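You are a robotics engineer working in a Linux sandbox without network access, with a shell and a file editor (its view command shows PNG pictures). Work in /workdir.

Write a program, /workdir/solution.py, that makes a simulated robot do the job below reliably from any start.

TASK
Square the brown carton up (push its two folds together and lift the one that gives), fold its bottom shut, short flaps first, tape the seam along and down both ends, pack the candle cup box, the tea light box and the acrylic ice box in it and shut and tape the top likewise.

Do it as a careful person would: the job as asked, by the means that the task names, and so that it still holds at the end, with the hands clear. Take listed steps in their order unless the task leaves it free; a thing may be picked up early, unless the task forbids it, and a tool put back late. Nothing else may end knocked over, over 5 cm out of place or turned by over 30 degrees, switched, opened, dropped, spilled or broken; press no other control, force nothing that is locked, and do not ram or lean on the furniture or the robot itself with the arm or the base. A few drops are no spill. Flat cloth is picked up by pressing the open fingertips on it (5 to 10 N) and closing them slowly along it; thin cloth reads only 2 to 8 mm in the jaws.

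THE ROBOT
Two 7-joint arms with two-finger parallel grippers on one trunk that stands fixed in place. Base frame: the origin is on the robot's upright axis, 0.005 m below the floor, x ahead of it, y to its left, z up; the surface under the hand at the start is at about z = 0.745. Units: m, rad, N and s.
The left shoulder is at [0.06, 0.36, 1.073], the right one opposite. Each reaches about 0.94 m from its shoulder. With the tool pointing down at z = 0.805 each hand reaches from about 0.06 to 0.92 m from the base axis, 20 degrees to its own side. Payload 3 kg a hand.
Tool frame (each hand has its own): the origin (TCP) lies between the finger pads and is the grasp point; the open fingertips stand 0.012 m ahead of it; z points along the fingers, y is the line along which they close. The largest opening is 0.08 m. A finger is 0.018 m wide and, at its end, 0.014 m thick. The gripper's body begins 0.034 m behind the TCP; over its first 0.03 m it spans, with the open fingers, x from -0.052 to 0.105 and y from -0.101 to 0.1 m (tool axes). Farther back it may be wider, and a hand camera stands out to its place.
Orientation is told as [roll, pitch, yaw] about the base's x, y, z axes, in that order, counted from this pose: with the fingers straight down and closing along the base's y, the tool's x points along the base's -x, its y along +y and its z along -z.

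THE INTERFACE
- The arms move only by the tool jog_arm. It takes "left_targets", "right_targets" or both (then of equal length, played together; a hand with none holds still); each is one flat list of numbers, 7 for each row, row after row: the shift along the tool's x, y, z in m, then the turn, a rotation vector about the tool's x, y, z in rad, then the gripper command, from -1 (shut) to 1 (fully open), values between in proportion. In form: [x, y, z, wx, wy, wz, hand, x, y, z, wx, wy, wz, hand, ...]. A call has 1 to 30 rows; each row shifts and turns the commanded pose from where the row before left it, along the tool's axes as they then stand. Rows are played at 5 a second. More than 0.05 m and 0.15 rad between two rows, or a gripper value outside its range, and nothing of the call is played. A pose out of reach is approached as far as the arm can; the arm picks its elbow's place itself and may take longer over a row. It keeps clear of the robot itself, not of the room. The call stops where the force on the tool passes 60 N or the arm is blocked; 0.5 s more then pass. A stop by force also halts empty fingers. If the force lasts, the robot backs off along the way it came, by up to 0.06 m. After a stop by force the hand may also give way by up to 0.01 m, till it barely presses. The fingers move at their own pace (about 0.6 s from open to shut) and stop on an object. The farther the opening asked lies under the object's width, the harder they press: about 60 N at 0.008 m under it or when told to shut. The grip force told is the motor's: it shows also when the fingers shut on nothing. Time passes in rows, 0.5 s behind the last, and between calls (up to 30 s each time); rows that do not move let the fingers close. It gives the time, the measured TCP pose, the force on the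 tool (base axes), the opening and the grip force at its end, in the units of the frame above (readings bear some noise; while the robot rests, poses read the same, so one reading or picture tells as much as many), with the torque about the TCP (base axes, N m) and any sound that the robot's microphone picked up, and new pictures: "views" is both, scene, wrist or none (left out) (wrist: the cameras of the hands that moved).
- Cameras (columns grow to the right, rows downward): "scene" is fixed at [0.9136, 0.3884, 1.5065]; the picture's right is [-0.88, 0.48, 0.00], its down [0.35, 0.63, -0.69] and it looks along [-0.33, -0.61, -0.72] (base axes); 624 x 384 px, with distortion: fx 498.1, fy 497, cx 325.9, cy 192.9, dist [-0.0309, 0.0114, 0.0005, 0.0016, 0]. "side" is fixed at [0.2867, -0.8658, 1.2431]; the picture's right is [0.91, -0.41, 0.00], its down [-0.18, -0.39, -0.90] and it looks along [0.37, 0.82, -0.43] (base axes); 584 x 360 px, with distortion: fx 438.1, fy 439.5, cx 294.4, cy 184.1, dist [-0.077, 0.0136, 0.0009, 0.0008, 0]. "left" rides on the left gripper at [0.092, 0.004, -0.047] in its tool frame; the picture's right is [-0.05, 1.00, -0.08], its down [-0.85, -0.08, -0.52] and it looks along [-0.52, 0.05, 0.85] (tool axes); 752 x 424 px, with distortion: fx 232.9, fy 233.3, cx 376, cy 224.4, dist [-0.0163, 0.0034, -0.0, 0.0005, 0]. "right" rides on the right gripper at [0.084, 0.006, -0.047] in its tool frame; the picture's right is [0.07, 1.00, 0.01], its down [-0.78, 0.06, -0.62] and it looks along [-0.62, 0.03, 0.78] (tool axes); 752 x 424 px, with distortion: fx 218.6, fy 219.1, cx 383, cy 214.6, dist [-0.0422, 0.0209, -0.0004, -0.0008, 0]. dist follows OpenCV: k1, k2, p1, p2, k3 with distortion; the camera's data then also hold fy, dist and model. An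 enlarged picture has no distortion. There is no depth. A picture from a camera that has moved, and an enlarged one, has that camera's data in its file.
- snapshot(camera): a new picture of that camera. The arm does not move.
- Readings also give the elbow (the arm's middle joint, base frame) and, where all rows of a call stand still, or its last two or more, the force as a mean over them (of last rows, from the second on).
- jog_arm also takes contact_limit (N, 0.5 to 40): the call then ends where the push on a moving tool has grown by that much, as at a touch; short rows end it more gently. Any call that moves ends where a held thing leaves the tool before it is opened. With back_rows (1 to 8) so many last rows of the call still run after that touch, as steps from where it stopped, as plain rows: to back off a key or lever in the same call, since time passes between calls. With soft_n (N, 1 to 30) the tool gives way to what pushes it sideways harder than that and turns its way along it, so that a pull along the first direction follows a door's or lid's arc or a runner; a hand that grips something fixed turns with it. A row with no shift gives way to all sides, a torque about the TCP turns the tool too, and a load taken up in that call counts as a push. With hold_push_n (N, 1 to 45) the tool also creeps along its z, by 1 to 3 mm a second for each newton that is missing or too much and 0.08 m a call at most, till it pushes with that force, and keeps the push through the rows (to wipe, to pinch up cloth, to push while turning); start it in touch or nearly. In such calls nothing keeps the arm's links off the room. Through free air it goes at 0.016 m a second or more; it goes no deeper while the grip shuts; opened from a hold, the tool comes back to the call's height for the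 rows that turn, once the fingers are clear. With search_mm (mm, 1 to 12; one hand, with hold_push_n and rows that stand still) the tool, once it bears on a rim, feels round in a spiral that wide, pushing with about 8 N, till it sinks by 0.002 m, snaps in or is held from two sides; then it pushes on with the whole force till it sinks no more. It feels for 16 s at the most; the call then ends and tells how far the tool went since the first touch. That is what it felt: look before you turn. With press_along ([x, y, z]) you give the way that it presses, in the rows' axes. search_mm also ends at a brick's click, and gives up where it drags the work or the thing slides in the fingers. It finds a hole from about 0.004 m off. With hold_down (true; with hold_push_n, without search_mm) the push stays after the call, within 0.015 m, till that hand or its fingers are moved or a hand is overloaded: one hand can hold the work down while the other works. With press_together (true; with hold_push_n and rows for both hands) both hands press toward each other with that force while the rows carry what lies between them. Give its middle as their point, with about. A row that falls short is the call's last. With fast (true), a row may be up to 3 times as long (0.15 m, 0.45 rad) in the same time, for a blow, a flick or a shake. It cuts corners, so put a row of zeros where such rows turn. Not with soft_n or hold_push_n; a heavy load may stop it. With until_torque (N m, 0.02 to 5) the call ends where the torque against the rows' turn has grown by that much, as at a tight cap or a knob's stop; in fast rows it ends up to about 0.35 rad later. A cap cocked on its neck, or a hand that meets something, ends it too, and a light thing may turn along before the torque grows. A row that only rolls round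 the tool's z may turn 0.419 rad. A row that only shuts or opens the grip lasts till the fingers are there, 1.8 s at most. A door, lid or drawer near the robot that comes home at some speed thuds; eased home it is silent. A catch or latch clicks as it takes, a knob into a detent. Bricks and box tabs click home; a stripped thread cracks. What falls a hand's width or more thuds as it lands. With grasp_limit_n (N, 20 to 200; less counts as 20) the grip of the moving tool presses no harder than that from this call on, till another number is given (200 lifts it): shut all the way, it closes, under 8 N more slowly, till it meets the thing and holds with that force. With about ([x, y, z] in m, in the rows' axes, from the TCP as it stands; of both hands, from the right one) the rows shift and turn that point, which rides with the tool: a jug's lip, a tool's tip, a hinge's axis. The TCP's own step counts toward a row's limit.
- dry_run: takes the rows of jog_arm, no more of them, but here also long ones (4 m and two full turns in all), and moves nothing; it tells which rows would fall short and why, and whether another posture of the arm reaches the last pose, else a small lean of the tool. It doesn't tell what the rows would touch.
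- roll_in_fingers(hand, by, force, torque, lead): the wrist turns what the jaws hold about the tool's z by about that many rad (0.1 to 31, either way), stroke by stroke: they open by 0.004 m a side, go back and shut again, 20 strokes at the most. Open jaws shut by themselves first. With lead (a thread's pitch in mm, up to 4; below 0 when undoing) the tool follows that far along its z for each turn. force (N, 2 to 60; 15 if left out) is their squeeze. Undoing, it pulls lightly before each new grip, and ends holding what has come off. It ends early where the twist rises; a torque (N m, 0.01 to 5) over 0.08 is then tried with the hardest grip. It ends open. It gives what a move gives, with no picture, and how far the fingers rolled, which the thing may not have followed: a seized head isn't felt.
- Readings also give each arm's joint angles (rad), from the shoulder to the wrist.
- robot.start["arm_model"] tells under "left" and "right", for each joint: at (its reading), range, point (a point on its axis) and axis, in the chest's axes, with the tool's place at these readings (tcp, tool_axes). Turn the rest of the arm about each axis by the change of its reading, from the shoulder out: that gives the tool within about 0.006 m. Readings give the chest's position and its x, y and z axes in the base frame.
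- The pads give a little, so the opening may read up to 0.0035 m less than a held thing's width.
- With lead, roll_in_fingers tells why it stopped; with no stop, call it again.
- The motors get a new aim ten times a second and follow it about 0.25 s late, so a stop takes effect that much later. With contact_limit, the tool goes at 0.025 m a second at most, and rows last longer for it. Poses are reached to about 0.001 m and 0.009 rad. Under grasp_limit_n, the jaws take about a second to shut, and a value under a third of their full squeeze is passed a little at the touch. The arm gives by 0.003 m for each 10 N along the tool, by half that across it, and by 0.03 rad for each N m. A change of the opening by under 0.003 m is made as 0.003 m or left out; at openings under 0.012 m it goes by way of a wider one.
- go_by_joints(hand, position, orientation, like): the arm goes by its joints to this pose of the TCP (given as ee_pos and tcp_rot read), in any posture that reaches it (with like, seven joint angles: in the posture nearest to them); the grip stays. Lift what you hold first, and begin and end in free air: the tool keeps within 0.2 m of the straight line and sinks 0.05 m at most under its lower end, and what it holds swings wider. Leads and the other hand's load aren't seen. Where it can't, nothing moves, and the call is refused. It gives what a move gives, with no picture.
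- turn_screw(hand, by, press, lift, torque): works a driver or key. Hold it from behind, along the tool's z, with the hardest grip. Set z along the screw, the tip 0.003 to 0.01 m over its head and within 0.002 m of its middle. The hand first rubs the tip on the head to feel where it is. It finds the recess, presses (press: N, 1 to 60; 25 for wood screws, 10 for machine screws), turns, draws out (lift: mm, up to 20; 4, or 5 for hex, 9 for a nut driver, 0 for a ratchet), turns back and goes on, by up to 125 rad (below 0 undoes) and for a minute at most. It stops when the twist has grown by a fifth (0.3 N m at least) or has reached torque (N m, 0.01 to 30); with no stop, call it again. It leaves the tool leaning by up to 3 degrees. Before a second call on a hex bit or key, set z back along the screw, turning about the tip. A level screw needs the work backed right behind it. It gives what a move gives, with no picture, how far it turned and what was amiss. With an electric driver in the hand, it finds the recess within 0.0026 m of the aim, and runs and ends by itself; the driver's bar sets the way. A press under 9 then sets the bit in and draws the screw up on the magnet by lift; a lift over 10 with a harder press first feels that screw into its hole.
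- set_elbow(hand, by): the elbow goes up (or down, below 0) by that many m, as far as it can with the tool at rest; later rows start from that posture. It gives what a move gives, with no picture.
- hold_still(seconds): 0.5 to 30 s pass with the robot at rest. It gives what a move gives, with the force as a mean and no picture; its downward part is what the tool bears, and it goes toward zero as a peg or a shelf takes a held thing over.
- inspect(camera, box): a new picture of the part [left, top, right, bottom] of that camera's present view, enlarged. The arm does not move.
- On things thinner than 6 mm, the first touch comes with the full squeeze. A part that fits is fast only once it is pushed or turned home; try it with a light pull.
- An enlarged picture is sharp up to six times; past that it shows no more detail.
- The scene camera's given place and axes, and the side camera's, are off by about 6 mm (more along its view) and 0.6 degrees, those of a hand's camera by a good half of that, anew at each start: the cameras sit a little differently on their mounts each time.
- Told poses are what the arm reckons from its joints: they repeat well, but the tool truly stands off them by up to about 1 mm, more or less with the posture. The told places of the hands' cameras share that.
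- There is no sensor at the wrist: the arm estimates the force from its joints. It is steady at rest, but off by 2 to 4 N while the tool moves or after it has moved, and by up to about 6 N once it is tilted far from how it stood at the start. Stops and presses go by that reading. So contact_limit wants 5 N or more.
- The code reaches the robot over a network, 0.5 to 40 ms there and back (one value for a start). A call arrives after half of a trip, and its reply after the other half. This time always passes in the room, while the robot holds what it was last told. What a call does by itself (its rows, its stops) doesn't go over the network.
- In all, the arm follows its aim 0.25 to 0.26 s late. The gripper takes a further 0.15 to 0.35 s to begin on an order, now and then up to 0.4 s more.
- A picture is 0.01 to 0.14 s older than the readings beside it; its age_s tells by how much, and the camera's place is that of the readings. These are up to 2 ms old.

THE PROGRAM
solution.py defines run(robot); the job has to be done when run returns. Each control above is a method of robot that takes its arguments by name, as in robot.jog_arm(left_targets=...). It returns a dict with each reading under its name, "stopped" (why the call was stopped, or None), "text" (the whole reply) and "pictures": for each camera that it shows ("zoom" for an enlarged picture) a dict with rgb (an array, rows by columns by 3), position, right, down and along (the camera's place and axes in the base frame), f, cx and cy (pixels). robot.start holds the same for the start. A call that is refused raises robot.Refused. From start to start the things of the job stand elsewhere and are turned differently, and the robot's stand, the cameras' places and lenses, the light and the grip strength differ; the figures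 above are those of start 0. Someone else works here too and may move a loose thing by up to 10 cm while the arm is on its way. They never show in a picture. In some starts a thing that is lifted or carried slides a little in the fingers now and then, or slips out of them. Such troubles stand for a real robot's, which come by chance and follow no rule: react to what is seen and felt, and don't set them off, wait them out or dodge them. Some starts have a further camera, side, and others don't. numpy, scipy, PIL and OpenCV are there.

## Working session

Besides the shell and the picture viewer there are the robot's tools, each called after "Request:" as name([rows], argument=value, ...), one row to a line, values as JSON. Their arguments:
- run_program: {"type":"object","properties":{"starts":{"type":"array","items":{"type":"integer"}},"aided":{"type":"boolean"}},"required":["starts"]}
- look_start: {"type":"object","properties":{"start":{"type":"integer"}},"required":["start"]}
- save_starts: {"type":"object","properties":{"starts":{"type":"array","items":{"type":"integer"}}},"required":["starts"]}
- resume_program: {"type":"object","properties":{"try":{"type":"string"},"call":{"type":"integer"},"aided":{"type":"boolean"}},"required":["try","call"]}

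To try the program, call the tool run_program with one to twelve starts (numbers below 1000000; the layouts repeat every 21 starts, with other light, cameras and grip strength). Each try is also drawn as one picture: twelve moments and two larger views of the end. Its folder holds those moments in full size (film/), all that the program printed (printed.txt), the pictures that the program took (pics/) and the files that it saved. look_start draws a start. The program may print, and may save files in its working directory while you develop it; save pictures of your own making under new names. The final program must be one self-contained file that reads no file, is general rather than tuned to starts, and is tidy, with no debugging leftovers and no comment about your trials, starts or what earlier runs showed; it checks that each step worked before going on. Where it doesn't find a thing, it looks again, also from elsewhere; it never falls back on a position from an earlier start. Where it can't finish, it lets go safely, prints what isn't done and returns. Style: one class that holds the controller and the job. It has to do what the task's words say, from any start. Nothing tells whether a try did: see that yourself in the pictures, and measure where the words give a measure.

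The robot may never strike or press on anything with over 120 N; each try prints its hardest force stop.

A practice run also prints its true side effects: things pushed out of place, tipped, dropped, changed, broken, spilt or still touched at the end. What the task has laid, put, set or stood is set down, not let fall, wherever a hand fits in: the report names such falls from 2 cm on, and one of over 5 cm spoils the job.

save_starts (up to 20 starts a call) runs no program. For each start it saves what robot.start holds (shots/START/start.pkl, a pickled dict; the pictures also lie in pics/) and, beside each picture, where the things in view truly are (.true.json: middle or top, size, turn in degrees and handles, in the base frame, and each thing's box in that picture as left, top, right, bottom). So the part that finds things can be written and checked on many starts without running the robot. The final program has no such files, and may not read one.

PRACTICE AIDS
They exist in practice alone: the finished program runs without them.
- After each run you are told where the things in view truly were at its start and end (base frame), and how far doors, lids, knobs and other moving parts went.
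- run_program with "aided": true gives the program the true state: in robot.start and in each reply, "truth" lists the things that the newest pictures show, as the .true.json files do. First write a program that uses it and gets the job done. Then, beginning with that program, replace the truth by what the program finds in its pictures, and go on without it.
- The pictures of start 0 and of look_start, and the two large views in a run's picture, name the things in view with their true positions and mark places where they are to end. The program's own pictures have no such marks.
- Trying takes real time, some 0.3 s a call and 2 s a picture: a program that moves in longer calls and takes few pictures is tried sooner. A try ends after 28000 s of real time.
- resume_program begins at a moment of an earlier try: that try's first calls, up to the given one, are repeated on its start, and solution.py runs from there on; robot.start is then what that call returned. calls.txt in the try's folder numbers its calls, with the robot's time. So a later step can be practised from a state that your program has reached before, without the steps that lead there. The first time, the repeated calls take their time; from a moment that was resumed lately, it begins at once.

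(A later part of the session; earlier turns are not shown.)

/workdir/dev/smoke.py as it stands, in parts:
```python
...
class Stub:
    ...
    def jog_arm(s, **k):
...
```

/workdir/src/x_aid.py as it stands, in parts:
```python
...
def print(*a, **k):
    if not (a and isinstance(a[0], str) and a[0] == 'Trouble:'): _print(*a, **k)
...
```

Request:
run_program(starts=[14,15,24,21,31,22,58,50], aided=true)

```text
start 14: the program ran to its end; ended at 222 s after 131 calls; force stops 0; side effects: none; picture: runs/088_start14/film.png
truly, at the start (base frame, m): brown carton middle [0.459, -0.099, 0.744], turned -120.0 degrees; candle cup box middle [0.45, 0.085, 0.764], turned 69.0 degrees; brown carton inside top [0.42, -0.077, 0.814], turned -120.0 degrees; tea light box middle [0.356, 0.135, 0.762], turned -171.0 degrees; acrylic ice box middle [0.643, 0.102, 0.763], turned -143.0 degrees; brown carton back top flap middle [0.464, -0.259, 0.753], turned to 0.0 degrees (shut 90.0, open 0.0); brown carton right top flap middle [0.446, -0.281, 0.747], turned to -0.0 degrees (shut 90.0, open 0.0); brown carton front top flap middle [0.532, -0.142, 0.744], turned to 0.0 degrees (shut 90.0, open 0.0); brown carton left top flap middle [0.543, -0.117, 0.751], turned to 0.0 degrees (shut 90.0, open 0.0); red tape gun middle [0.474, -0.435, 0.772], turned 13.0 degrees; brown carton back wall middle [0.39, -0.216, 0.753], turned to 178.0 degrees (shut 90.0, open 0.0); leaflet middle [0.835, -0.234, 0.875], turned -74.0 degrees; brown carton right wall middle [0.376, -0.24, 0.747], turned to 2.0 degrees (shut 90.0, open 0.0); brown carton left wall middle [0.473, -0.076, 0.751], turned to 2.0 degrees (shut 90.0, open 0.0); brown carton back bottom flap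 middle [0.317, -0.173, 0.753], turned to 0.0 degrees (shut 90.0, open 0.0); brown carton right bottom flap middle [0.306, -0.198, 0.747], turned to -0.0 degrees (shut 90.0, open 0.0)
truly, at the end (base frame, m): brown carton middle [0.458, -0.099, 0.744], turned -120.0 degrees; candle cup box middle [0.45, 0.084, 0.764], turned 70.0 degrees; brown carton inside top [0.42, -0.077, 0.814], turned -120.0 degrees; tea light box middle [0.356, 0.135, 0.762], turned -172.0 degrees; acrylic ice box middle [0.644, 0.101, 0.763], turned -143.0 degrees; brown carton left top flap middle [0.542, -0.117, 0.751], turned to 0.0 degrees (shut 90.0, open 0.0); brown carton left wall middle [0.472, -0.076, 0.751], turned to 2.0 degrees (shut 90.0, open 0.0); brown carton front top flap middle [0.532, -0.142, 0.744], turned to 0.0 degrees (shut 90.0, open 0.0); brown carton left bottom flap middle [0.402, -0.035, 0.751], turned to 0.0 degrees (shut 90.0, open 0.0); brown carton front bottom flap middle [0.385, -0.056, 0.744], turned to 0.0 degrees (shut 90.0, open 0.0); leaflet middle [0.835, -0.234, 0.875], turned -74.0 degrees; brown carton back top flap middle [0.464, -0.259, 0.753], turned to 0.0 degrees (shut 90.0, open 0.0); brown carton back wall middle [0.39, -0.216, 0.753], turned to 178.0 degrees (shut 90.0, open 0.0); brown carton back bottom flap middle [0.317, -0.173, 0.753], turned to 0.0 degrees (shut 90.0, open 0.0); brown carton right top flap middle [0.446, -0.281, 0.747], turned to -0.0 degrees (shut 90.0, open 0.0); brown carton right wall middle [0.376, -0.24, 0.747], turned to 2.0 degrees (shut 90.0, open 0.0)
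truly, parts that move: brown carton back top flap turns from 90 (shut) to 0 (open) degrees: 0 at the start, 0 to 0 on the way, 0 at the end; brown carton right top flap turns from 90 (shut) to 0 (open) degrees: -0 at the start, -0 to -0 on the way, -0 at the end; brown carton front top flap turns from 90 (shut) to 0 (open) degrees: 0 at the start, 0 to 0 on the way, 0 at the end; brown carton left top flap turns from 90 (shut) to 0 (open) degrees: 0 at the start, 0 to 0 on the way, 0 at the end; brown carton back wall turns from 90 (shut) to 0 (open) degrees: 178 at the start, 178 to 178 on the way, 178 at the end; brown carton right wall turns from 90 (shut) to 0 (open) degrees: 2 at the start, 2 to 2 on the way, 2 at the end; brown carton left wall turns from 90 (shut) to 0 (open) degrees: 2 at the start, 2 to 2 on the way, 2 at the end; brown carton back bottom flap turns from 90 (shut) to 0 (open) degrees: 0 at the start, 0 to 0 on the way, 0 at the end

start 15: the program ran to its end; ended at 214 s after 131 calls; force stops 0; side effects: order cups broken; order lights broken; picture: runs/088_start15/film.png
truly, at the start (base frame, m): brown carton middle [0.671, -0.304, 0.746], turned -30.0 degrees; candle cup box middle [0.533, -0.148, 0.765], turned 15.0 degrees; brown carton inside top [0.649, -0.342, 0.815], turned -30.0 degrees; tea light box middle [0.604, 0.04, 0.763], turned -58.0 degrees; acrylic ice box middle [0.772, -0.041, 0.764], turned 49.0 degrees; brown carton left bottom flap middle [0.607, -0.36, 0.752], turned to 0.0 degrees (shut 90.0, open 0.0); brown carton front bottom flap middle [0.629, -0.377, 0.746], turned to 0.0 degrees (shut 90.0, open 0.0); brown carton left wall middle [0.647, -0.29, 0.752], turned to 2.0 degrees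 (shut 90.0, open 0.0); brown carton back bottom flap middle [0.746, -0.445, 0.755], turned to 0.0 degrees (shut 90.0, open 0.0)
truly, at the end (base frame, m): brown carton middle [0.671, -0.304, 0.746], turned -30.0 degrees; candle cup box middle [0.534, -0.149, 0.765], turned 15.0 degrees; brown carton inside top [0.649, -0.342, 0.815], turned -30.0 degrees; tea light box middle [0.604, 0.04, 0.763], turned -58.0 degrees; acrylic ice box middle [0.773, -0.042, 0.764], turned 50.0 degrees; brown carton left top flap middle [0.688, -0.22, 0.752], turned to 0.0 degrees (shut 90.0, open 0.0); brown carton front top flap middle [0.714, -0.23, 0.746], turned to 0.0 degrees (shut 90.0, open 0.0); leaflet middle [0.999, 0.024, 0.877], turned -52.0 degrees; brown carton back top flap middle [0.831, -0.298, 0.755], turned to 0.0 degrees (shut 90.0, open 0.0); brown carton left wall middle [0.647, -0.29, 0.752], turned to 2.0 degrees (shut 90.0, open 0.0); brown carton back wall middle [0.788, -0.371, 0.755], turned to 178.0 degrees (shut 90.0, open 0.0); brown carton left bottom flap middle [0.607, -0.36, 0.752], turned to 0.0 degrees (shut 90.0, open 0.0); brown carton front bottom flap middle [0.629, -0.377, 0.746], turned to 0.0 degrees (shut 90.0, open 0.0); brown carton back bottom flap middle [0.746, -0.445, 0.755], turned to 0.0 degrees (shut 90.0, open 0.0); brown carton right bottom flap middle [0.771, -0.455, 0.748], turned to -0.0 degrees (shut 90.0, open 0.0); door middle [0.687, 0.851, 1.003], turned to 0.0 degrees (shut 0.0, open 100.0)
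truly, parts that move: brown carton left bottom flap turns from 90 (shut) to 0 (open) degrees: 0 at the start, 0 to 0 on the way, 0 at the end; brown carton front bottom flap turns from 90 (shut) to 0 (open) degrees: 0 at the start, 0 to 0 on the way, 0 at the end; brown carton left wall turns from 90 (shut) to 0 (open) degrees: 2 at the start, 2 to 2 on the way, 2 at the end; brown carton back bottom flap turns from 90 (shut) to 0 (open) degrees: 0 at the start, 0 to 0 on the way, 0 at the end; brown carton back wall turns from 90 (shut) to 0 (open) degrees: 178 at the start, 178 to 178 on the way, 178 at the end; brown carton left top flap turns from 90 (shut) to 0 (open) degrees: 0 at the start, 0 to 0 on the way, 0 at the end; brown carton back top flap turns from 90 (shut) to 0 (open) degrees: 0 at the start, 0 to 0 on the way, 0 at the end; brown carton front top flap turns from 90 (shut) to 0 (open) degrees: 0 at the start, 0 to 0 on the way, 0 at the end

start 24: the program ran to its end; ended at 109 s after 51 calls; force stops 0; side effects: order ice broken; picture: runs/088_start24/film.png
truly, at the start (base frame, m): brown carton middle [0.666, -0.001, 0.737], turned -74.0 degrees; candle cup box middle [0.448, 0.035, 0.756], turned -32.0 degrees; brown carton inside top [0.623, -0.014, 0.806], turned -74.0 degrees; tea light box middle [0.461, 0.11, 0.754], turned -38.0 degrees; acrylic ice box middle [0.575, 0.15, 0.755], turned -140.0 degrees; brown carton back bottom flap middle [0.622, -0.155, 0.746], turned to 0.0 degrees (shut 90.0, open 0.0); brown carton right bottom flap middle [0.634, -0.18, 0.739], turned to -0.0 degrees (shut 90.0, open 0.0); brown carton right wall middle [0.712, -0.157, 0.739], turned to 2.0 degrees (shut 90.0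, open 0.0); brown carton back wall middle [0.704, -0.131, 0.746], turned to 178.0 degrees (shut 90.0, open 0.0); brown carton front bottom flap middle [0.584, -0.025, 0.737], turned to 0.0 degrees (shut 90.0, open 0.0); brown carton right top flap middle [0.79, -0.134, 0.739], turned to -0.0 degrees (shut 90.0, open 0.0); brown carton back top flap middle [0.785, -0.106, 0.746], turned to 0.0 degrees (shut 90.0, open 0.0); brown carton left bottom flap middle [0.58, 0.002, 0.743], turned to 0.0 degrees (shut 90.0, open 0.0); brown carton left wall middle [0.658, 0.025, 0.743], turned to 2.0 degrees (shut 90.0, open 0.0); red tape gun middle [0.831, -0.341, 0.764], turned 7.0 degrees; brown carton front top flap middle [0.747, 0.023, 0.737], turned to 0.0 degrees (shut 90.0, open 0.0)
truly, at the end (base frame, m): brown carton middle [0.666, -0.001, 0.737], turned -74.0 degrees; candle cup box middle [0.448, 0.035, 0.756], turned -32.0 degrees; brown carton inside top [0.623, -0.014, 0.806], turned -74.0 degrees; tea light box middle [0.461, 0.11, 0.754], turned -38.0 degrees; acrylic ice box middle [0.576, 0.149, 0.755], turned -140.0 degrees; brown carton left bottom flap middle [0.58, 0.002, 0.743], turned to 0.0 degrees (shut 90.0, open 0.0); brown carton left wall middle [0.658, 0.025, 0.743], turned to 2.0 degrees (shut 90.0, open 0.0); brown carton front bottom flap middle [0.584, -0.025, 0.737], turned to -0.0 degrees (shut 90.0, open 0.0); brown carton left top flap middle [0.736, 0.048, 0.743], turned to 0.0 degrees (shut 90.0, open 0.0); brown carton front top flap middle [0.747, 0.023, 0.737], turned to 0.0 degrees (shut 90.0, open 0.0); leaflet middle [0.879, 0.177, 0.868], turned -68.0 degrees; brown carton back bottom flap middle [0.622, -0.155, 0.746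], turned to 0.0 degrees (shut 90.0, open 0.0); brown carton back wall middle [0.704, -0.131, 0.746], turned to 178.0 degrees (shut 90.0, open 0.0); brown carton back top flap middle [0.786, -0.107, 0.746], turned to 0.0 degrees (shut 90.0, open 0.0); brown carton right bottom flap middle [0.634, -0.18, 0.739], turned to -0.0 degrees (shut 90.0, open 0.0); brown carton right wall middle [0.712, -0.157, 0.739], turned to 2.0 degrees (shut 90.0, open 0.0)
truly, parts that move: brown carton back bottom flap turns from 90 (shut) to 0 (open) degrees: 0 at the start, 0 to 0 on the way, 0 at the end; brown carton right bottom flap turns from 90 (shut) to 0 (open) degrees: -0 at the start, -0 to -0 on the way, -0 at the end; brown carton right wall turns from 90 (shut) to 0 (open) degrees: 2 at the start, 2 to 2 on the way, 2 at the end; brown carton back wall turns from 90 (shut) to 0 (open) degrees: 178 at the start, 178 to 178 on the way, 178 at the end; brown carton front bottom flap turns from 90 (shut) to 0 (open) degrees: 0 at the start, 0 to 0 on the way, -0 at the end; brown carton right top flap turns from 90 (shut) to 0 (open) degrees: -0 at the start, -0 to -0 on the way, -0 at the end; brown carton back top flap turns from 90 (shut) to 0 (open) degrees: 0 at the start, 0 to 0 on the way, 0 at the end; brown carton left bottom flap turns from 90 (shut) to 0 (open) degrees: 0 at the start, 0 to 0 on the way, 0 at the end

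start 21: the program ran to its end; ended at 210 s after 131 calls; force stops 0; side effects: none; picture: runs/088_start21/film.png
truly, at the start (base frame, m): brown carton middle [0.578, -0.151, 0.747], turned -114.0 degrees; candle cup box middle [0.765, 0.006, 0.766], turned -137.0 degrees; brown carton inside top [0.537, -0.133, 0.816], turned -114.0 degrees; tea light box middle [0.529, 0.085, 0.764], turned 107.0 degrees; acrylic ice box middle [0.43, 0.057, 0.765], turned -87.0 degrees; brown carton back bottom flap middle [0.446, -0.241, 0.755], turned to 0.0 degrees (shut 90.0, open 0.0); brown carton back wall middle [0.523, -0.275, 0.755], turned to 178.0 degrees (shut 90.0, open 0.0); brown carton right bottom flap middle [0.438, -0.267, 0.749], turned to -0.0 degrees (shut 90.0, open 0.0); brown carton right wall middle [0.512, -0.3, 0.749], turned to 2.0 degrees (shut 90.0, open 0.0); brown carton back top flap middle [0.601, -0.309, 0.755], turned to 0.0 degrees (shut 90.0, open 0.0); brown carton right top flap middle [0.587, -0.333, 0.749], turned to -0.0 degrees (shut 90.0, open 0.0); brown carton front bottom flap middle [0.5, -0.117, 0.747], turned to 0.0 degrees (shut 90.0, open 0.0); brown carton left bottom flap middle [0.514, -0.093, 0.753], turned to 0.0 degrees (shut 90.0, open 0.0); brown carton left wall middle [0.589, -0.126, 0.753], turned to 2.0 degrees (shut 90.0, open 0.0); brown carton front top flap middle [0.656, -0.185, 0.747], turned to 0.0 degrees (shut 90.0, open 0.0); brown carton left top flap middle [0.663, -0.158, 0.753], turned to 0.0 degrees (shut 90.0, open 0.0)
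truly, at the end (base frame, m): brown carton middle [0.578, -0.151, 0.747], turned -114.0 degrees; candle cup box middle [0.765, 0.007, 0.766], turned -137.0 degrees; brown carton inside top [0.537, -0.133, 0.816], turned -114.0 degrees; tea light box middle [0.529, 0.085, 0.764], turned 107.0 degrees; acrylic ice box middle [0.431, 0.056, 0.765], turned -86.0 degrees; brown carton left bottom flap middle [0.514, -0.093, 0.753], turned to 0.0 degrees (shut 90.0, open 0.0); brown carton front bottom flap middle [0.5, -0.117, 0.747], turned to 0.0 degrees (shut 90.0, open 0.0); brown carton left wall middle [0.589, -0.126, 0.753], turned to 2.0 degrees (shut 90.0, open 0.0); brown carton back bottom flap middle [0.446, -0.241, 0.755], turned to 0.0 degrees (shut 90.0, open 0.0); brown carton left top flap middle [0.663, -0.158, 0.753], turned to 0.0 degrees (shut 90.0, open 0.0); brown carton right bottom flap middle [0.438, -0.267, 0.749], turned to -0.0 degrees (shut 90.0, open 0.0); brown carton front top flap middle [0.656, -0.185, 0.747], turned to 0.0 degrees (shut 90.0, open 0.0); brown carton back wall middle [0.523, -0.275, 0.755], turned to 178.0 degrees (shut 90.0, open 0.0); brown carton right wall middle [0.512, -0.3, 0.749], turned to 2.0 degrees (shut 90.0, open 0.0); brown carton back top flap middle [0.601, -0.309, 0.755], turned to 0.0 degrees (shut 90.0, open 0.0); brown carton right top flap middle [0.587, -0.333, 0.749], turned to -0.0 degrees (shut 90.0, open 0.0)
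truly, parts that move: brown carton back bottom flap turns from 90 (shut) to 0 (open) degrees: 0 at the start, 0 to 0 on the way, 0 at the end; brown carton back wall turns from 90 (shut) to 0 (open) degrees: 178 at the start, 178 to 178 on the way, 178 at the end; brown carton right bottom flap turns from 90 (shut) to 0 (open) degrees: -0 at the start, -0 to -0 on the way, -0 at the end; brown carton right wall turns from 90 (shut) to 0 (open) degrees: 2 at the start, 2 to 2 on the way, 2 at the end; brown carton back top flap turns from 90 (shut) to 0 (open) degrees: 0 at the start, 0 to 0 on the way, 0 at the end; brown carton right top flap turns from 90 (shut) to 0 (open) degrees: -0 at the start, -0 to -0 on the way, -0 at the end; brown carton front bottom flap turns from 90 (shut) to 0 (open) degrees: 0 at the start, 0 to 0 on the way, 0 at the end; brown carton left bottom flap turns from 90 (shut) to 0 (open) degrees: 0 at the start, 0 to 0 on the way, 0 at the end

start 31: the program ran to its end; ended at 138 s after 65 calls; force stops 0; side effects: none; picture: runs/088_start31/film.png
truly, at the start (base frame, m): brown carton middle [0.656, 0.088, 0.733], turned 64.0 degrees; candle cup box middle [0.524, 0.375, 0.752], turned -117.0 degrees; brown carton inside top [0.696, 0.068, 0.802], turned 64.0 degrees; tea light box middle [0.417, 0.244, 0.75], turned -151.0 degrees; acrylic ice box middle [0.387, 0.137, 0.751], turned -33.0 degrees; brown carton left top flap middle [0.571, 0.099, 0.739], turned to 0.0 degrees (shut 90.0, open 0.0); brown carton left wall middle [0.644, 0.063, 0.739], turned to 2.0 degrees (shut 90.0, open 0.0); brown carton back top flap middle [0.639, 0.246, 0.742], turned to 0.0 degrees (shut 90.0, open 0.0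); brown carton front top flap middle [0.58, 0.125, 0.733], turned to 0.0 degrees (shut 90.0, open 0.0); brown carton right top flap middle [0.655, 0.269, 0.735], turned to -0.0 degrees (shut 90.0, open 0.0); brown carton left bottom flap middle [0.717, 0.027, 0.739], turned to 0.0 degrees (shut 90.0, open 0.0); brown carton front bottom flap middle [0.733, 0.05, 0.733], turned to 0.0 degrees (shut 90.0, open 0.0); brown carton back wall middle [0.716, 0.209, 0.742], turned to 178.0 degrees (shut 90.0, open 0.0)
truly, at the end (base frame, m): brown carton middle [0.656, 0.088, 0.733], turned 64.0 degrees; candle cup box middle [0.525, 0.374, 0.752], turned -117.0 degrees; brown carton inside top [0.696, 0.068, 0.802], turned 64.0 degrees; tea light box middle [0.462, 0.22, 0.75], turned -150.0 degrees; acrylic ice box middle [0.387, 0.137, 0.751], turned -33.0 degrees; brown carton left top flap middle [0.571, 0.099, 0.739], turned to 0.0 degrees (shut 90.0, open 0.0); brown carton front top flap middle [0.58, 0.125, 0.733], turned to 0.0 degrees (shut 90.0, open 0.0); brown carton left wall middle [0.644, 0.063, 0.739], turned to 2.0 degrees (shut 90.0, open 0.0); brown carton back top flap middle [0.639, 0.246, 0.742], turned to 0.0 degrees (shut 90.0, open 0.0); brown carton right top flap middle [0.655, 0.269, 0.735], turned to -0.0 degrees (shut 90.0, open 0.0); brown carton back wall middle [0.716, 0.209, 0.742], turned to 178.0 degrees (shut 90.0, open 0.0); brown carton left bottom flap middle [0.717, 0.027, 0.739], turned to 0.0 degrees (shut 90.0, open 0.0); brown carton front bottom flap middle [0.733, 0.05, 0.733], turned to 0.0 degrees (shut 90.0, open 0.0); brown carton back bottom flap middle [0.792, 0.171, 0.742], turned to 0.0 degrees (shut 90.0, open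 0.0); brown carton right bottom flap middle [0.801, 0.198, 0.735], turned to -0.0 degrees (shut 90.0, open 0.0)
truly, parts that move: brown carton left top flap turns from 90 (shut) to 0 (open) degrees: 0 at the start, 0 to 0 on the way, 0 at the end; brown carton left wall turns from 90 (shut) to 0 (open) degrees: 2 at the start, 2 to 2 on the way, 2 at the end; brown carton back top flap turns from 90 (shut) to 0 (open) degrees: 0 at the start, 0 to 0 on the way, 0 at the end; brown carton front top flap turns from 90 (shut) to 0 (open) degrees: 0 at the start, 0 to 0 on the way, 0 at the end; brown carton right top flap turns from 90 (shut) to 0 (open) degrees: -0 at the start, -0 to -0 on the way, -0 at the end; brown carton left bottom flap turns from 90 (shut) to 0 (open) degrees: 0 at the start, 0 to 0 on the way, 0 at the end; brown carton front bottom flap turns from 90 (shut) to 0 (open) degrees: 0 at the start, 0 to 0 on the way, 0 at the end; brown carton back wall turns from 90 (shut) to 0 (open) degrees: 178 at the start, 178 to 178 on the way, 178 at the end

start 22: the program ran to its end; ended at 208 s after 131 calls; force stops 0; side effects: none; picture: runs/088_start22/film.png
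truly, at the start (base frame, m): brown carton middle [0.579, -0.194, 0.749], turned -60.0 degrees; candle cup box middle [0.466, -0.067, 0.769], turned 30.0 degrees; brown carton inside top [0.54, -0.216, 0.819], turned -60.0 degrees; tea light box middle [0.59, 0.057, 0.767], turned 138.0 degrees; acrylic ice box middle [0.683, -0.035, 0.768], turned 132.0 degrees; brown carton back bottom flap middle [0.574, -0.353, 0.758], turned to 0.0 degrees (shut 90.0, open 0.0); brown carton front bottom flap middle [0.505, -0.237, 0.749], turned to 0.0 degrees (shut 90.0, open 0.0); brown carton left bottom flap middle [0.495, -0.211, 0.756], turned to 0.0 degrees (shut 90.0, open 0.0); brown carton right bottom flap middle [0.591, -0.375, 0.752], turned to -0.0 degrees (shut 90.0, open 0.0); brown carton back wall middle [0.647, -0.31, 0.758], turned to 178.0 degrees (shut 90.0, open 0.0); brown carton left wall middle [0.565, -0.17, 0.756], turned to 2.0 degrees (shut 90.0, open 0.0); brown carton right wall middle [0.661, -0.334, 0.752], turned to 2.0 degrees (shut 90.0, open 0.0); brown carton back top flap middle [0.72, -0.267, 0.758], turned to 0.0 degrees (shut 90.0, open 0.0); brown carton left top flap middle [0.635, -0.129, 0.756], turned to 0.0 degrees (shut 90.0, open 0.0); brown carton front top flap middle [0.652, -0.151, 0.749], turned to 0.0 degrees (shut 90.0, open 0.0); brown carton right top flap middle [0.731, -0.293, 0.752], turned to -0.0 degrees (shut 90.0, open 0.0)
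truly, at the end (base frame, m): brown carton middle [0.579, -0.194, 0.749], turned -60.0 degrees; candle cup box middle [0.466, -0.067, 0.769], turned 31.0 degrees; brown carton inside top [0.54, -0.216, 0.819], turned -60.0 degrees; tea light box middle [0.59, 0.057, 0.767], turned 138.0 degrees; acrylic ice box middle [0.683, -0.036, 0.768], turned 132.0 degrees; brown carton left top flap middle [0.635, -0.129, 0.756], turned to 0.0 degrees (shut 90.0, open 0.0); brown carton front top flap middle [0.652, -0.151, 0.749], turned to 0.0 degrees (shut 90.0, open 0.0); brown carton left wall middle [0.565, -0.17, 0.756], turned to 2.0 degrees (shut 90.0, open 0.0); brown carton back top flap middle [0.72, -0.267, 0.758], turned to 0.0 degrees (shut 90.0, open 0.0); brown carton left bottom flap middle [0.495, -0.211, 0.756], turned to 0.0 degrees (shut 90.0, open 0.0); brown carton right top flap middle [0.731, -0.293, 0.752], turned to -0.0 degrees (shut 90.0, open 0.0); brown carton front bottom flap middle [0.505, -0.237, 0.749], turned to 0.0 degrees (shut 90.0, open 0.0); brown carton back wall middle [0.647, -0.31, 0.758], turned to 178.0 degrees (shut 90.0, open 0.0); brown carton right wall middle [0.661, -0.334, 0.752], turned to 2.0 degrees (shut 90.0, open 0.0); leaflet middle [1.029, -0.005, 0.88], turned -53.0 degrees; brown carton back bottom flap middle [0.574, -0.353, 0.758], turned to 0.0 degrees (shut 90.0, open 0.0)
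truly, parts that move: brown carton back bottom flap turns from 90 (shut) to 0 (open) degrees: 0 at the start, 0 to 0 on the way, 0 at the end; brown carton front bottom flap turns from 90 (shut) to 0 (open) degrees: 0 at the start, 0 to 0 on the way, 0 at the end; brown carton left bottom flap turns from 90 (shut) to 0 (open) degrees: 0 at the start, 0 to 0 on the way, 0 at the end; brown carton right bottom flap turns from 90 (shut) to 0 (open) degrees: -0 at the start, -0 to -0 on the way, -0 at the end; brown carton back wall turns from 90 (shut) to 0 (open) degrees: 178 at the start, 178 to 178 on the way, 178 at the end; brown carton left wall turns from 90 (shut) to 0 (open) degrees: 2 at the start, 2 to 2 on the way, 2 at the end; brown carton right wall turns from 90 (shut) to 0 (open) degrees: 2 at the start, 2 to 2 on the way, 2 at the end; brown carton back top flap turns from 90 (shut) to 0 (open) degrees: 0 at the start, 0 to 0 on the way, 0 at the end

start 58: the program ran to its end; ended at 210 s after 131 calls; force stops 0; side effects: order cups broken; picture: runs/088_start58/film.png
truly, at the start (base frame, m): brown carton middle [0.633, -0.108, 0.739], turned -49.0 degrees; candle cup box middle [0.797, 0.009, 0.758], turned 81.0 degrees; brown carton inside top [0.599, -0.137, 0.808], turned -49.0 degrees; tea light box middle [0.603, 0.132, 0.756], turned 58.0 degrees; acrylic ice box middle [0.516, 0.178, 0.757], turned 110.0 degrees; brown carton left top flap middle [0.676, -0.034, 0.745], turned to 0.0 degrees (shut 90.0, open 0.0); brown carton left wall middle [0.615, -0.087, 0.745], turned to 2.0 degrees (shut 90.0, open 0.0); brown carton front bottom flap middle [0.568, -0.163, 0.739], turned to 0.0 degrees (shut 90.0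, open 0.0); brown carton left bottom flap middle [0.553, -0.14, 0.745], turned to 0.0 degrees (shut 90.0, open 0.0); brown carton back bottom flap middle [0.656, -0.266, 0.747], turned to 0.0 degrees (shut 90.0, open 0.0); brown carton front top flap middle [0.697, -0.053, 0.739], turned to 0.0 degrees (shut 90.0, open 0.0); brown carton right bottom flap middle [0.677, -0.284, 0.741], turned to -0.0 degrees (shut 90.0, open 0.0); brown carton back wall middle [0.72, -0.21, 0.747], turned to 178.0 degrees (shut 90.0, open 0.0); red tape gun middle [0.688, -0.446, 0.766], turned -41.0 degrees; brown carton right wall middle [0.739, -0.231, 0.741], turned to 2.0 degrees (shut 90.0, open 0.0)
truly, at the end (base frame, m): candle cup box middle [0.797, 0.009, 0.758], turned 80.0 degrees; brown carton inside top [0.599, -0.137, 0.808], turned -49.0 degrees; tea light box middle [0.602, 0.132, 0.756], turned 58.0 degrees; acrylic ice box middle [0.514, 0.177, 0.757], turned 110.0 degrees; brown carton left top flap middle [0.676, -0.034, 0.745], turned to 0.0 degrees (shut 90.0, open 0.0); brown carton left wall middle [0.615, -0.087, 0.745], turned to 2.0 degrees (shut 90.0, open 0.0); brown carton front top flap middle [0.697, -0.053, 0.739], turned to 0.0 degrees (shut 90.0, open 0.0); brown carton left bottom flap middle [0.553, -0.14, 0.745], turned to 0.0 degrees (shut 90.0, open 0.0); brown carton front bottom flap middle [0.568, -0.163, 0.739], turned to 0.0 degrees (shut 90.0, open 0.0); brown carton back top flap middle [0.785, -0.155, 0.747], turned to 0.0 degrees (shut 90.0, open 0.0); brown carton back wall middle [0.72, -0.21, 0.747], turned to 178.0 degrees (shut 90.0, open 0.0)
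truly, parts that move: brown carton left top flap turns from 90 (shut) to 0 (open) degrees: 0 at the start, 0 to 0 on the way, 0 at the end; brown carton left wall turns from 90 (shut) to 0 (open) degrees: 2 at the start, 2 to 2 on the way, 2 at the end; brown carton front bottom flap turns from 90 (shut) to 0 (open) degrees: 0 at the start, 0 to 0 on the way, 0 at the end; brown carton left bottom flap turns from 90 (shut) to 0 (open) degrees: 0 at the start, 0 to 0 on the way, 0 at the end; brown carton back bottom flap turns from 90 (shut) to 0 (open) degrees: 0 at the start, 0 to 0 on the way, 0 at the end; brown carton front top flap turns from 90 (shut) to 0 (open) degrees: 0 at the start, 0 to 0 on the way, 0 at the end; brown carton right bottom flap turns from 90 (shut) to 0 (open) degrees: -0 at the start, -0 to -0 on the way, -0 at the end; brown carton back wall turns from 90 (shut) to 0 (open) degrees: 178 at the start, 178 to 178 on the way, 178 at the end

start 50: the program ran to its end; ended at 217 s after 132 calls; force stops 0; side effects: order cups broken; order ice broken; picture: runs/088_start50/film.png
truly, at the start (base frame, m): brown carton middle [0.636, -0.215, 0.737], turned -44.0 degrees; candle cup box middle [0.482, -0.029, 0.756], turned -85.0 degrees; brown carton inside top [0.605, -0.247, 0.806], turned -44.0 degrees; tea light box middle [0.668, 0.028, 0.754], turned 157.0 degrees; acrylic ice box middle [0.658, 0.187, 0.755], turned -68.0 degrees; brown carton left bottom flap middle [0.56, -0.254, 0.743], turned to 0.0 degrees (shut 90.0, open 0.0); brown carton front bottom flap middle [0.577, -0.276, 0.737], turned to 0.0 degrees (shut 90.0, open 0.0); brown carton left wall middle [0.616, -0.196, 0.743], turned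 to 2.0 degrees (shut 90.0, open 0.0); brown carton left top flap middle [0.673, -0.137, 0.743], turned to 0.0 degrees (shut 90.0, open 0.0); brown carton back bottom flap middle [0.674, -0.37, 0.745], turned to 0.0 degrees (shut 90.0, open 0.0); brown carton front top flap middle [0.695, -0.154, 0.737], turned to 0.0 degrees (shut 90.0, open 0.0); brown carton right bottom flap middle [0.697, -0.386, 0.739], turned to -0.0 degrees (shut 90.0, open 0.0); brown carton back wall middle [0.733, -0.309, 0.745], turned to 178.0 degrees (shut 90.0, open 0.0)
truly, at the end (base frame, m): brown carton middle [0.636, -0.215, 0.737], turned -44.0 degrees; candle cup box middle [0.483, -0.029, 0.756], turned -85.0 degrees; brown carton inside top [0.605, -0.247, 0.806], turned -44.0 degrees; tea light box middle [0.669, 0.029, 0.754], turned 157.0 degrees; acrylic ice box middle [0.659, 0.186, 0.755], turned -68.0 degrees; leaflet middle [0.952, 0.088, 0.867], turned -39.0 degrees; brown carton left top flap middle [0.673, -0.137, 0.743], turned to 0.0 degrees (shut 90.0, open 0.0); brown carton front top flap middle [0.695, -0.154, 0.737], turned to 0.0 degrees (shut 90.0, open 0.0); brown carton left wall middle [0.616, -0.196, 0.743], turned to 2.0 degrees (shut 90.0, open 0.0)
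truly, parts that move: brown carton left bottom flap turns from 90 (shut) to 0 (open) degrees: 0 at the start, 0 to 0 on the way, 0 at the end; brown carton front bottom flap turns from 90 (shut) to 0 (open) degrees: 0 at the start, 0 to 0 on the way, 0 at the end; brown carton left wall turns from 90 (shut) to 0 (open) degrees: 2 at the start, 2 to 2 on the way, 2 at the end; brown carton left top flap turns from 90 (shut) to 0 (open) degrees: 0 at the start, 0 to 0 on the way, 0 at the end; brown carton back bottom flap turns from 90 (shut) to 0 (open) degrees: 0 at the start, 0 to 0 on the way, 0 at the end; brown carton front top flap turns from 90 (shut) to 0 (open) degrees: 0 at the start, 0 to 0 on the way, 0 at the end; brown carton right bottom flap turns from 90 (shut) to 0 (open) degrees: -0 at the start, -0 to -0 on the way, -0 at the end; brown carton back wall turns from 90 (shut) to 0 (open) degrees: 178 at the start, 178 to 178 on the way, 178 at the end
```

```bash
cd /workdir && for d in runs/088_*; do echo $d; grep "^T\|crack" $d/log.txt | sed 's/  */ /g' | cut -c3-100; done
```

```text
runs/088_start14
can 56.0>56.0 51.0>51.1 6.6 [ 4.5 3.3 -3.8] 51.1 6.6
can 56.0>56.0 50.4>51.1 5.9 [ 4.7 6.2 -1.7] 51.1 6.1
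can 56.0>56.2 49.6>50.9 9.3 [ 4.4 6.7 -2.9] 50.9 9.6
tea 46.0>45.8 41.0>42.8 0.1 [-1.5 5.4 -0.9] 41.2 8.0
tea 46.0>46.2 40.4>41.2 6.5 [7.1 7.8 0.4] 41.2 6.4
tea 46.0>46.4 39.6>41.0 9.9 [ 6.8 10.7 -0.2] 41.0 9.8
acr 54.0>54.3 49.0>49.6 7.5 [ 3. 4.7 -0.9] 49.6 6.8
acr 54.0>53.6 48.4>49.6 8.5 [ 3. 6.1 -1.9] 49.6 9.1
acr 54.0>53.6 47.6>49.4 10.6 [ 4. 7. -1.9] 49.4 10.9
runs/088_start15
can 56.0>55.4 51.0>50.8 7.9 [2.6 7.5 0.8] 50.8 7.9
28] ['heard: crack', 'stopped in row 3 (right hand): the held thing left the tool; the commanded p
can 56.0>55.9 50.4>45.5 17.7 CRACK [-0.1 0.1 -0.1] 50.4 0.1
can 56.0>56.3 49.6>51.3 0.1 [-1.1 -0.4 -2.6] 51.3 0.1
57] ['heard: crack', 'stopped in row 2 (right hand): the held thing left the tool; the commanded p
tea 46.0>47.1 41.0>41.4 0.1 CRACK [-0.7 -2. 0.1] 41.4 0.2
tea 46.0>46.2 40.4>41.4 0.1 [ 0.2 -0.4 -0.5] 41.4 0.0
tea 46.0>46.2 39.6>41.4 0.0 [-0.9 -2.4 -2. ] 41.4 0.1
acr 54.0>53.9 49.0>49.7 2.9 [ 3.4 4. -1.9] 49.7 3.7
acr 54.0>53.7 48.4>49.5 5.5 [ 2.9 4.8 -1.6] 49.5 5.0
acr 54.0>53.7 47.6>49.3 9.4 [ 2.9 6.4 -1.1] 49.3 9.1
runs/088_start21
can 56.0>55.9 51.0>51.8 2.3 [ 3.2 2.5 -4.9] 51.8 2.6
can 56.0>55.9 50.4>51.8 4.4 [ 3.1 3.3 -2.7] 51.8 4.1
can 56.0>55.9 49.6>51.8 5.8 [ 2.9 4.7 -3. ] 51.8 6.2
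tea 46.0>45.9 41.0>42.1 2.9 [ 2.4 2.6 -2.3] 41.8 2.3
tea 46.0>45.9 40.4>41.8 4.6 [ 3.7 3. -2.9] 41.8 3.9
tea 46.0>45.9 39.6>41.6 6.9 [ 4.4 5.7 -1.5] 41.6 7.1
acr 54.0>53.7 49.0>50.0 2.4 [ 1.9 1.6 -2.3] 50.0 3.0
acr 54.0>54.0 48.4>50.0 4.1 [ 2.9 3.9 -4.4] 50.0 4.4
acr 54.0>54.0 47.6>49.7 6.9 [ 4.8 5.4 -5.1] 49.7 6.9
runs/088_start22
can 56.0>55.6 51.0>52.8 0.0 [-0.5 -0.1 1.5] 52.8 0.0
can 56.0>55.6 50.4>51.6 12.8 [ 3.9 6.2 -1.9] 51.6 12.9
can 56.0>55.6 49.6>51.6 12.7 [ 4.6 7. -0.7] 51.6 12.4
tea 46.0>46.8 41.0>41.8 6.2 [ 3.7 7.1 -2. ] 41.8 6.6
tea 46.0>45.8 40.4>41.6 12.3 [4.3 7.1 0. ] 41.6 11.6
tea 46.0>45.6 39.6>41.6 12.4 [ 3.4 5.3 -0.4] 41.6 12.4
acr 54.0>54.0 49.0>49.8 7.3 [ 1.2 4.8 -2.3] 49.8 7.5
acr 54.0>54.0 48.4>49.8 12.4 [ 3.5 6.1 -0.6] 49.8 12.3
acr 54.0>53.8 47.6>49.8 13.1 [ 3.5 7.5 -0.8] 49.6 18.6
runs/088_start24
acr 54.0>53.9 49.0>49.6 3.3 [ 4.4 4.7 -1.4] 49.6 2.9
28] ['heard: crack', 'stopped in row 5 (left hand): the held thing left the tool; the commanded po
acr 54.0>53.6 48.4>57.7 3.1 CRACK [-0.6 -0.2 -2. ] 47.4 0.0
acr 54.0>54.2 47.6>47.4 0.0 [-0.2 0.1 -2.6] 47.4 0.1
runs/088_start31
can 56.0>56.2 51.0>51.9 2.0 [ 2.5 1.9 -0.1] 51.9 2.7
can 56.0>55.9 50.4>51.9 4.9 [ 4.5 4.3 -0.2] 51.9 4.6
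can 56.0>55.9 49.6>51.9 7.6 [ 2.6 7.5 -1.8] 51.9 7.2
.. the tea light box has been moved
.. the fingers met something beside the acrylic ice box
runs/088_start50
can 56.0>56.1 51.0>50.7 6.0 [ 5.8 9.6 -1.8] 50.7 5.3
28] ['heard: crack', 'stopped in row 3 (right hand): the held thing left the tool; the commanded p
can 56.0>55.4 50.4>44.2 11.0 CRACK [0.2 0.2 0.4] 50.7 0.2
can 56.0>55.8 49.6>49.6 0.2 [ 0.3 0.1 -0.5] 49.6 0.1
tea 46.0>45.6 41.0>41.5 2.3 [ 4. 2.7 -1.8] 41.5 2.1
tea 46.0>46.2 40.4>41.1 2.5 [ 3.8 3.8 -0.3] 41.1 2.4
tea 46.0>46.2 39.6>40.8 5.4 [ 3.4 4.7 -2.6] 40.8 5.1
acr 54.0>54.1 49.0>49.6 2.0 [ 4.2 2.8 -2.7] 49.6 2.2
acr 54.0>53.7 48.4>46.6 24.3 [0.5 1.4 0.7] 47.9 0.0
acr 54.0>54.1 47.6>47.9 0.0 [-0.3 0.2 1.1] 47.9 0.0
runs/088_start58
17] ['heard: crack', 'stopped in row 2 (right hand): the held thing left the tool; the commanded p
can 56.0>55.9 51.0>46.7 25.7 CRACK [0.4 0.6 0. ] 51.3 0.1
can 56.0>56.2 50.4>52.1 0.1 [-0.1 -0.3 -0.5] 52.1 0.0
can 56.0>56.2 49.6>49.4 0.2 [ 0.5 0.3 -1.2] 49.4 0.1
tea 46.0>46.4 41.0>42.2 0.0 [-0.4 -0.5 -1.5] 42.2 0.0
tea 46.0>46.4 40.4>41.4 9.1 [ 3.4 7. -0.9] 41.4 9.0
tea 46.0>46.4 39.6>41.4 12.6 [ 4.2 8.2 -0.8] 41.4 12.2
acr 54.0>54.0 49.0>49.8 4.0 [ 3.2 5.2 -3.5] 49.8 4.1
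acr 54.0>54.0 48.4>49.8 10.7 [ 3.8 7.7 -2.1] 49.4 11.2
acr 54.0>53.6 47.6>49.4 15.3 [ 2.5 3.1 -2.1] 49.0 14.9
```

```bash
cd /workdir && cat > solution.py <<'EOF'
def run(robot):
    f = open('log.txt', 'w')
    def g(w, n, dz=0, **k):
        o = robot.jog_arm(left_targets=[0, 0, dz, 0, 0, 0, w / 0.04 - 1] * n, **k)
        a = o['left_finger_gap']; b = robot.hold_still(seconds=0.7)['left_finger_gap']
        return '%.1f' % (b * 1000) + ('(%.1f)' % (a * 1000) if abs(a - b) > 0.0005 else '')
    for limit in (20, 200):
        for n in (1, 2, 3, 5):
            print(limit, n, *[g(w, n, grasp_limit_n=limit) for w in (0.056, 0.0504) * 9], file=f)
    print('big1', *[g(w, 1, grasp_limit_n=20) for w in (0.068, 0.049) * 9], file=f)
    print('big2', *[g(w, 2, grasp_limit_n=20) for w in (0.068, 0.049) * 9], file=f)
    print('big3', *[g(w, 3, grasp_limit_n=20) for w in (0.068, 0.049) * 9], file=f)
    f.close()
EOF
```

```text
(no output)
```

Request:
resume_program(try="088_start50", call=1)

```text
start 50: the program ran to its end; ended at 523 s after 396 calls; force stops 0; side effects: none; picture: runs/089_start50/film.png
truly, at the start (base frame, m): brown carton middle [0.636, -0.215, 0.737], turned -44.0 degrees; candle cup box middle [0.482, -0.029, 0.756], turned -85.0 degrees; brown carton inside top [0.605, -0.247, 0.806], turned -44.0 degrees; tea light box middle [0.668, 0.028, 0.754], turned 157.0 degrees; acrylic ice box middle [0.658, 0.187, 0.755], turned -68.0 degrees; brown carton left bottom flap middle [0.56, -0.254, 0.743], turned to 0.0 degrees (shut 90.0, open 0.0); brown carton front bottom flap middle [0.577, -0.276, 0.737], turned to 0.0 degrees (shut 90.0, open 0.0); brown carton left wall middle [0.616, -0.196, 0.743], turned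 to 2.0 degrees (shut 90.0, open 0.0); brown carton left top flap middle [0.673, -0.137, 0.743], turned to 0.0 degrees (shut 90.0, open 0.0); brown carton back bottom flap middle [0.674, -0.37, 0.745], turned to 0.0 degrees (shut 90.0, open 0.0); brown carton front top flap middle [0.695, -0.154, 0.737], turned to 0.0 degrees (shut 90.0, open 0.0); brown carton right bottom flap middle [0.697, -0.386, 0.739], turned to -0.0 degrees (shut 90.0, open 0.0); brown carton back wall middle [0.733, -0.309, 0.745], turned to 178.0 degrees (shut 90.0, open 0.0)
truly, at the end (base frame, m): brown carton middle [0.636, -0.215, 0.737], turned -44.0 degrees; candle cup box middle [0.482, -0.029, 0.756], turned -85.0 degrees; brown carton inside top [0.605, -0.247, 0.806], turned -44.0 degrees; tea light box middle [0.668, 0.028, 0.754], turned 157.0 degrees; acrylic ice box middle [0.658, 0.187, 0.755], turned -68.0 degrees; brown carton left bottom flap middle [0.56, -0.254, 0.743], turned to 0.0 degrees (shut 90.0, open 0.0); brown carton front bottom flap middle [0.577, -0.276, 0.737], turned to 0.0 degrees (shut 90.0, open 0.0); brown carton left wall middle [0.616, -0.196, 0.743], turned to 2.0 degrees (shut 90.0, open 0.0)
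truly, parts that move: brown carton left bottom flap turns from 90 (shut) to 0 (open) degrees: 0 at the start, 0 to 0 on the way, 0 at the end; brown carton front bottom flap turns from 90 (shut) to 0 (open) degrees: 0 at the start, 0 to 0 on the way, 0 at the end; brown carton left wall turns from 90 (shut) to 0 (open) degrees: 2 at the start, 2 to 2 on the way, 2 at the end; brown carton left top flap turns from 90 (shut) to 0 (open) degrees: 0 at the start, 0 to 0 on the way, 0 at the end; brown carton back bottom flap turns from 90 (shut) to 0 (open) degrees: 0 at the start, 0 to 0 on the way, 0 at the end; brown carton front top flap turns from 90 (shut) to 0 (open) degrees: 0 at the start, 0 to 0 on the way, 0 at the end; brown carton right bottom flap turns from 90 (shut) to 0 (open) degrees: -0 at the start, -0 to -0 on the way, -0 at the end; brown carton back wall turns from 90 (shut) to 0 (open) degrees: 178 at the start, 178 to 178 on the way, 178 at the end
```

```bash
cd /workdir && cat runs/089_start50/log.txt
```

```text
20 1 56.1 50.3 56.1 50.3 56.1 50.3 56.1 50.3 56.1 50.3 56.1 50.3 56.1 50.3 56.1 50.3 56.1 50.3
20 2 56.1 50.3 56.1 50.3 56.1 50.3 56.1 50.3 56.1 50.3 56.1 50.3 56.1 50.3 56.1 50.3 56.1 50.3
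20 3 56.1 50.3 56.1 50.3 56.1 50.3 56.1 50.3 56.1 50.3 56.1 50.3 56.1 50.3 56.1 50.3 56.1 50.3
20 5 56.1 50.3 56.1 50.3 56.1 50.3 56.1 50.3 56.1 50.3 56.1 50.3 56.1 50.3 56.1 50.3 56.1 50.3
200 1 56.1 50.3 56.1 50.3 56.1 50.3 56.1 50.3 56.1 50.3 56.1 50.3 56.1 50.3 56.1 50.3 56.1 50.3
200 2 56.1 50.3 56.1 50.3 56.1 50.3 56.1 50.3 56.1 50.3 56.1 50.3 56.1 50.3 56.1 50.3 56.1 50.3
200 3 56.1 50.3 56.1 50.3 56.1 50.3 56.1 50.3 56.1 50.3 56.1 50.3 56.1 50.3 56.1 50.3 56.1 50.3
200 5 56.1 50.3 56.1 50.3 56.1 50.3 56.1 50.3 56.1 50.3 56.1 50.3 56.1 50.3 56.1 50.3 56.1 50.3
big1 68.3 47.9 68.0 48.6 67.7 48.6 67.7 48.6 67.7 49.0 67.7 50.7 67.7 48.6 67.7 48.6 67.7 49.0
big2 68.0 49.0 68.0 49.0 68.0 49.0 68.0 49.0 68.0 49.0 68.0 47.9 67.7 49.0 67.7 49.0 67.7 49.0
big3 67.7 49.0 67.7 50.7 67.7 48.6 67.7 48.6 67.7 50.7 67.7 48.6 67.7 48.6 67.7 48.6 67.7 48.6
```

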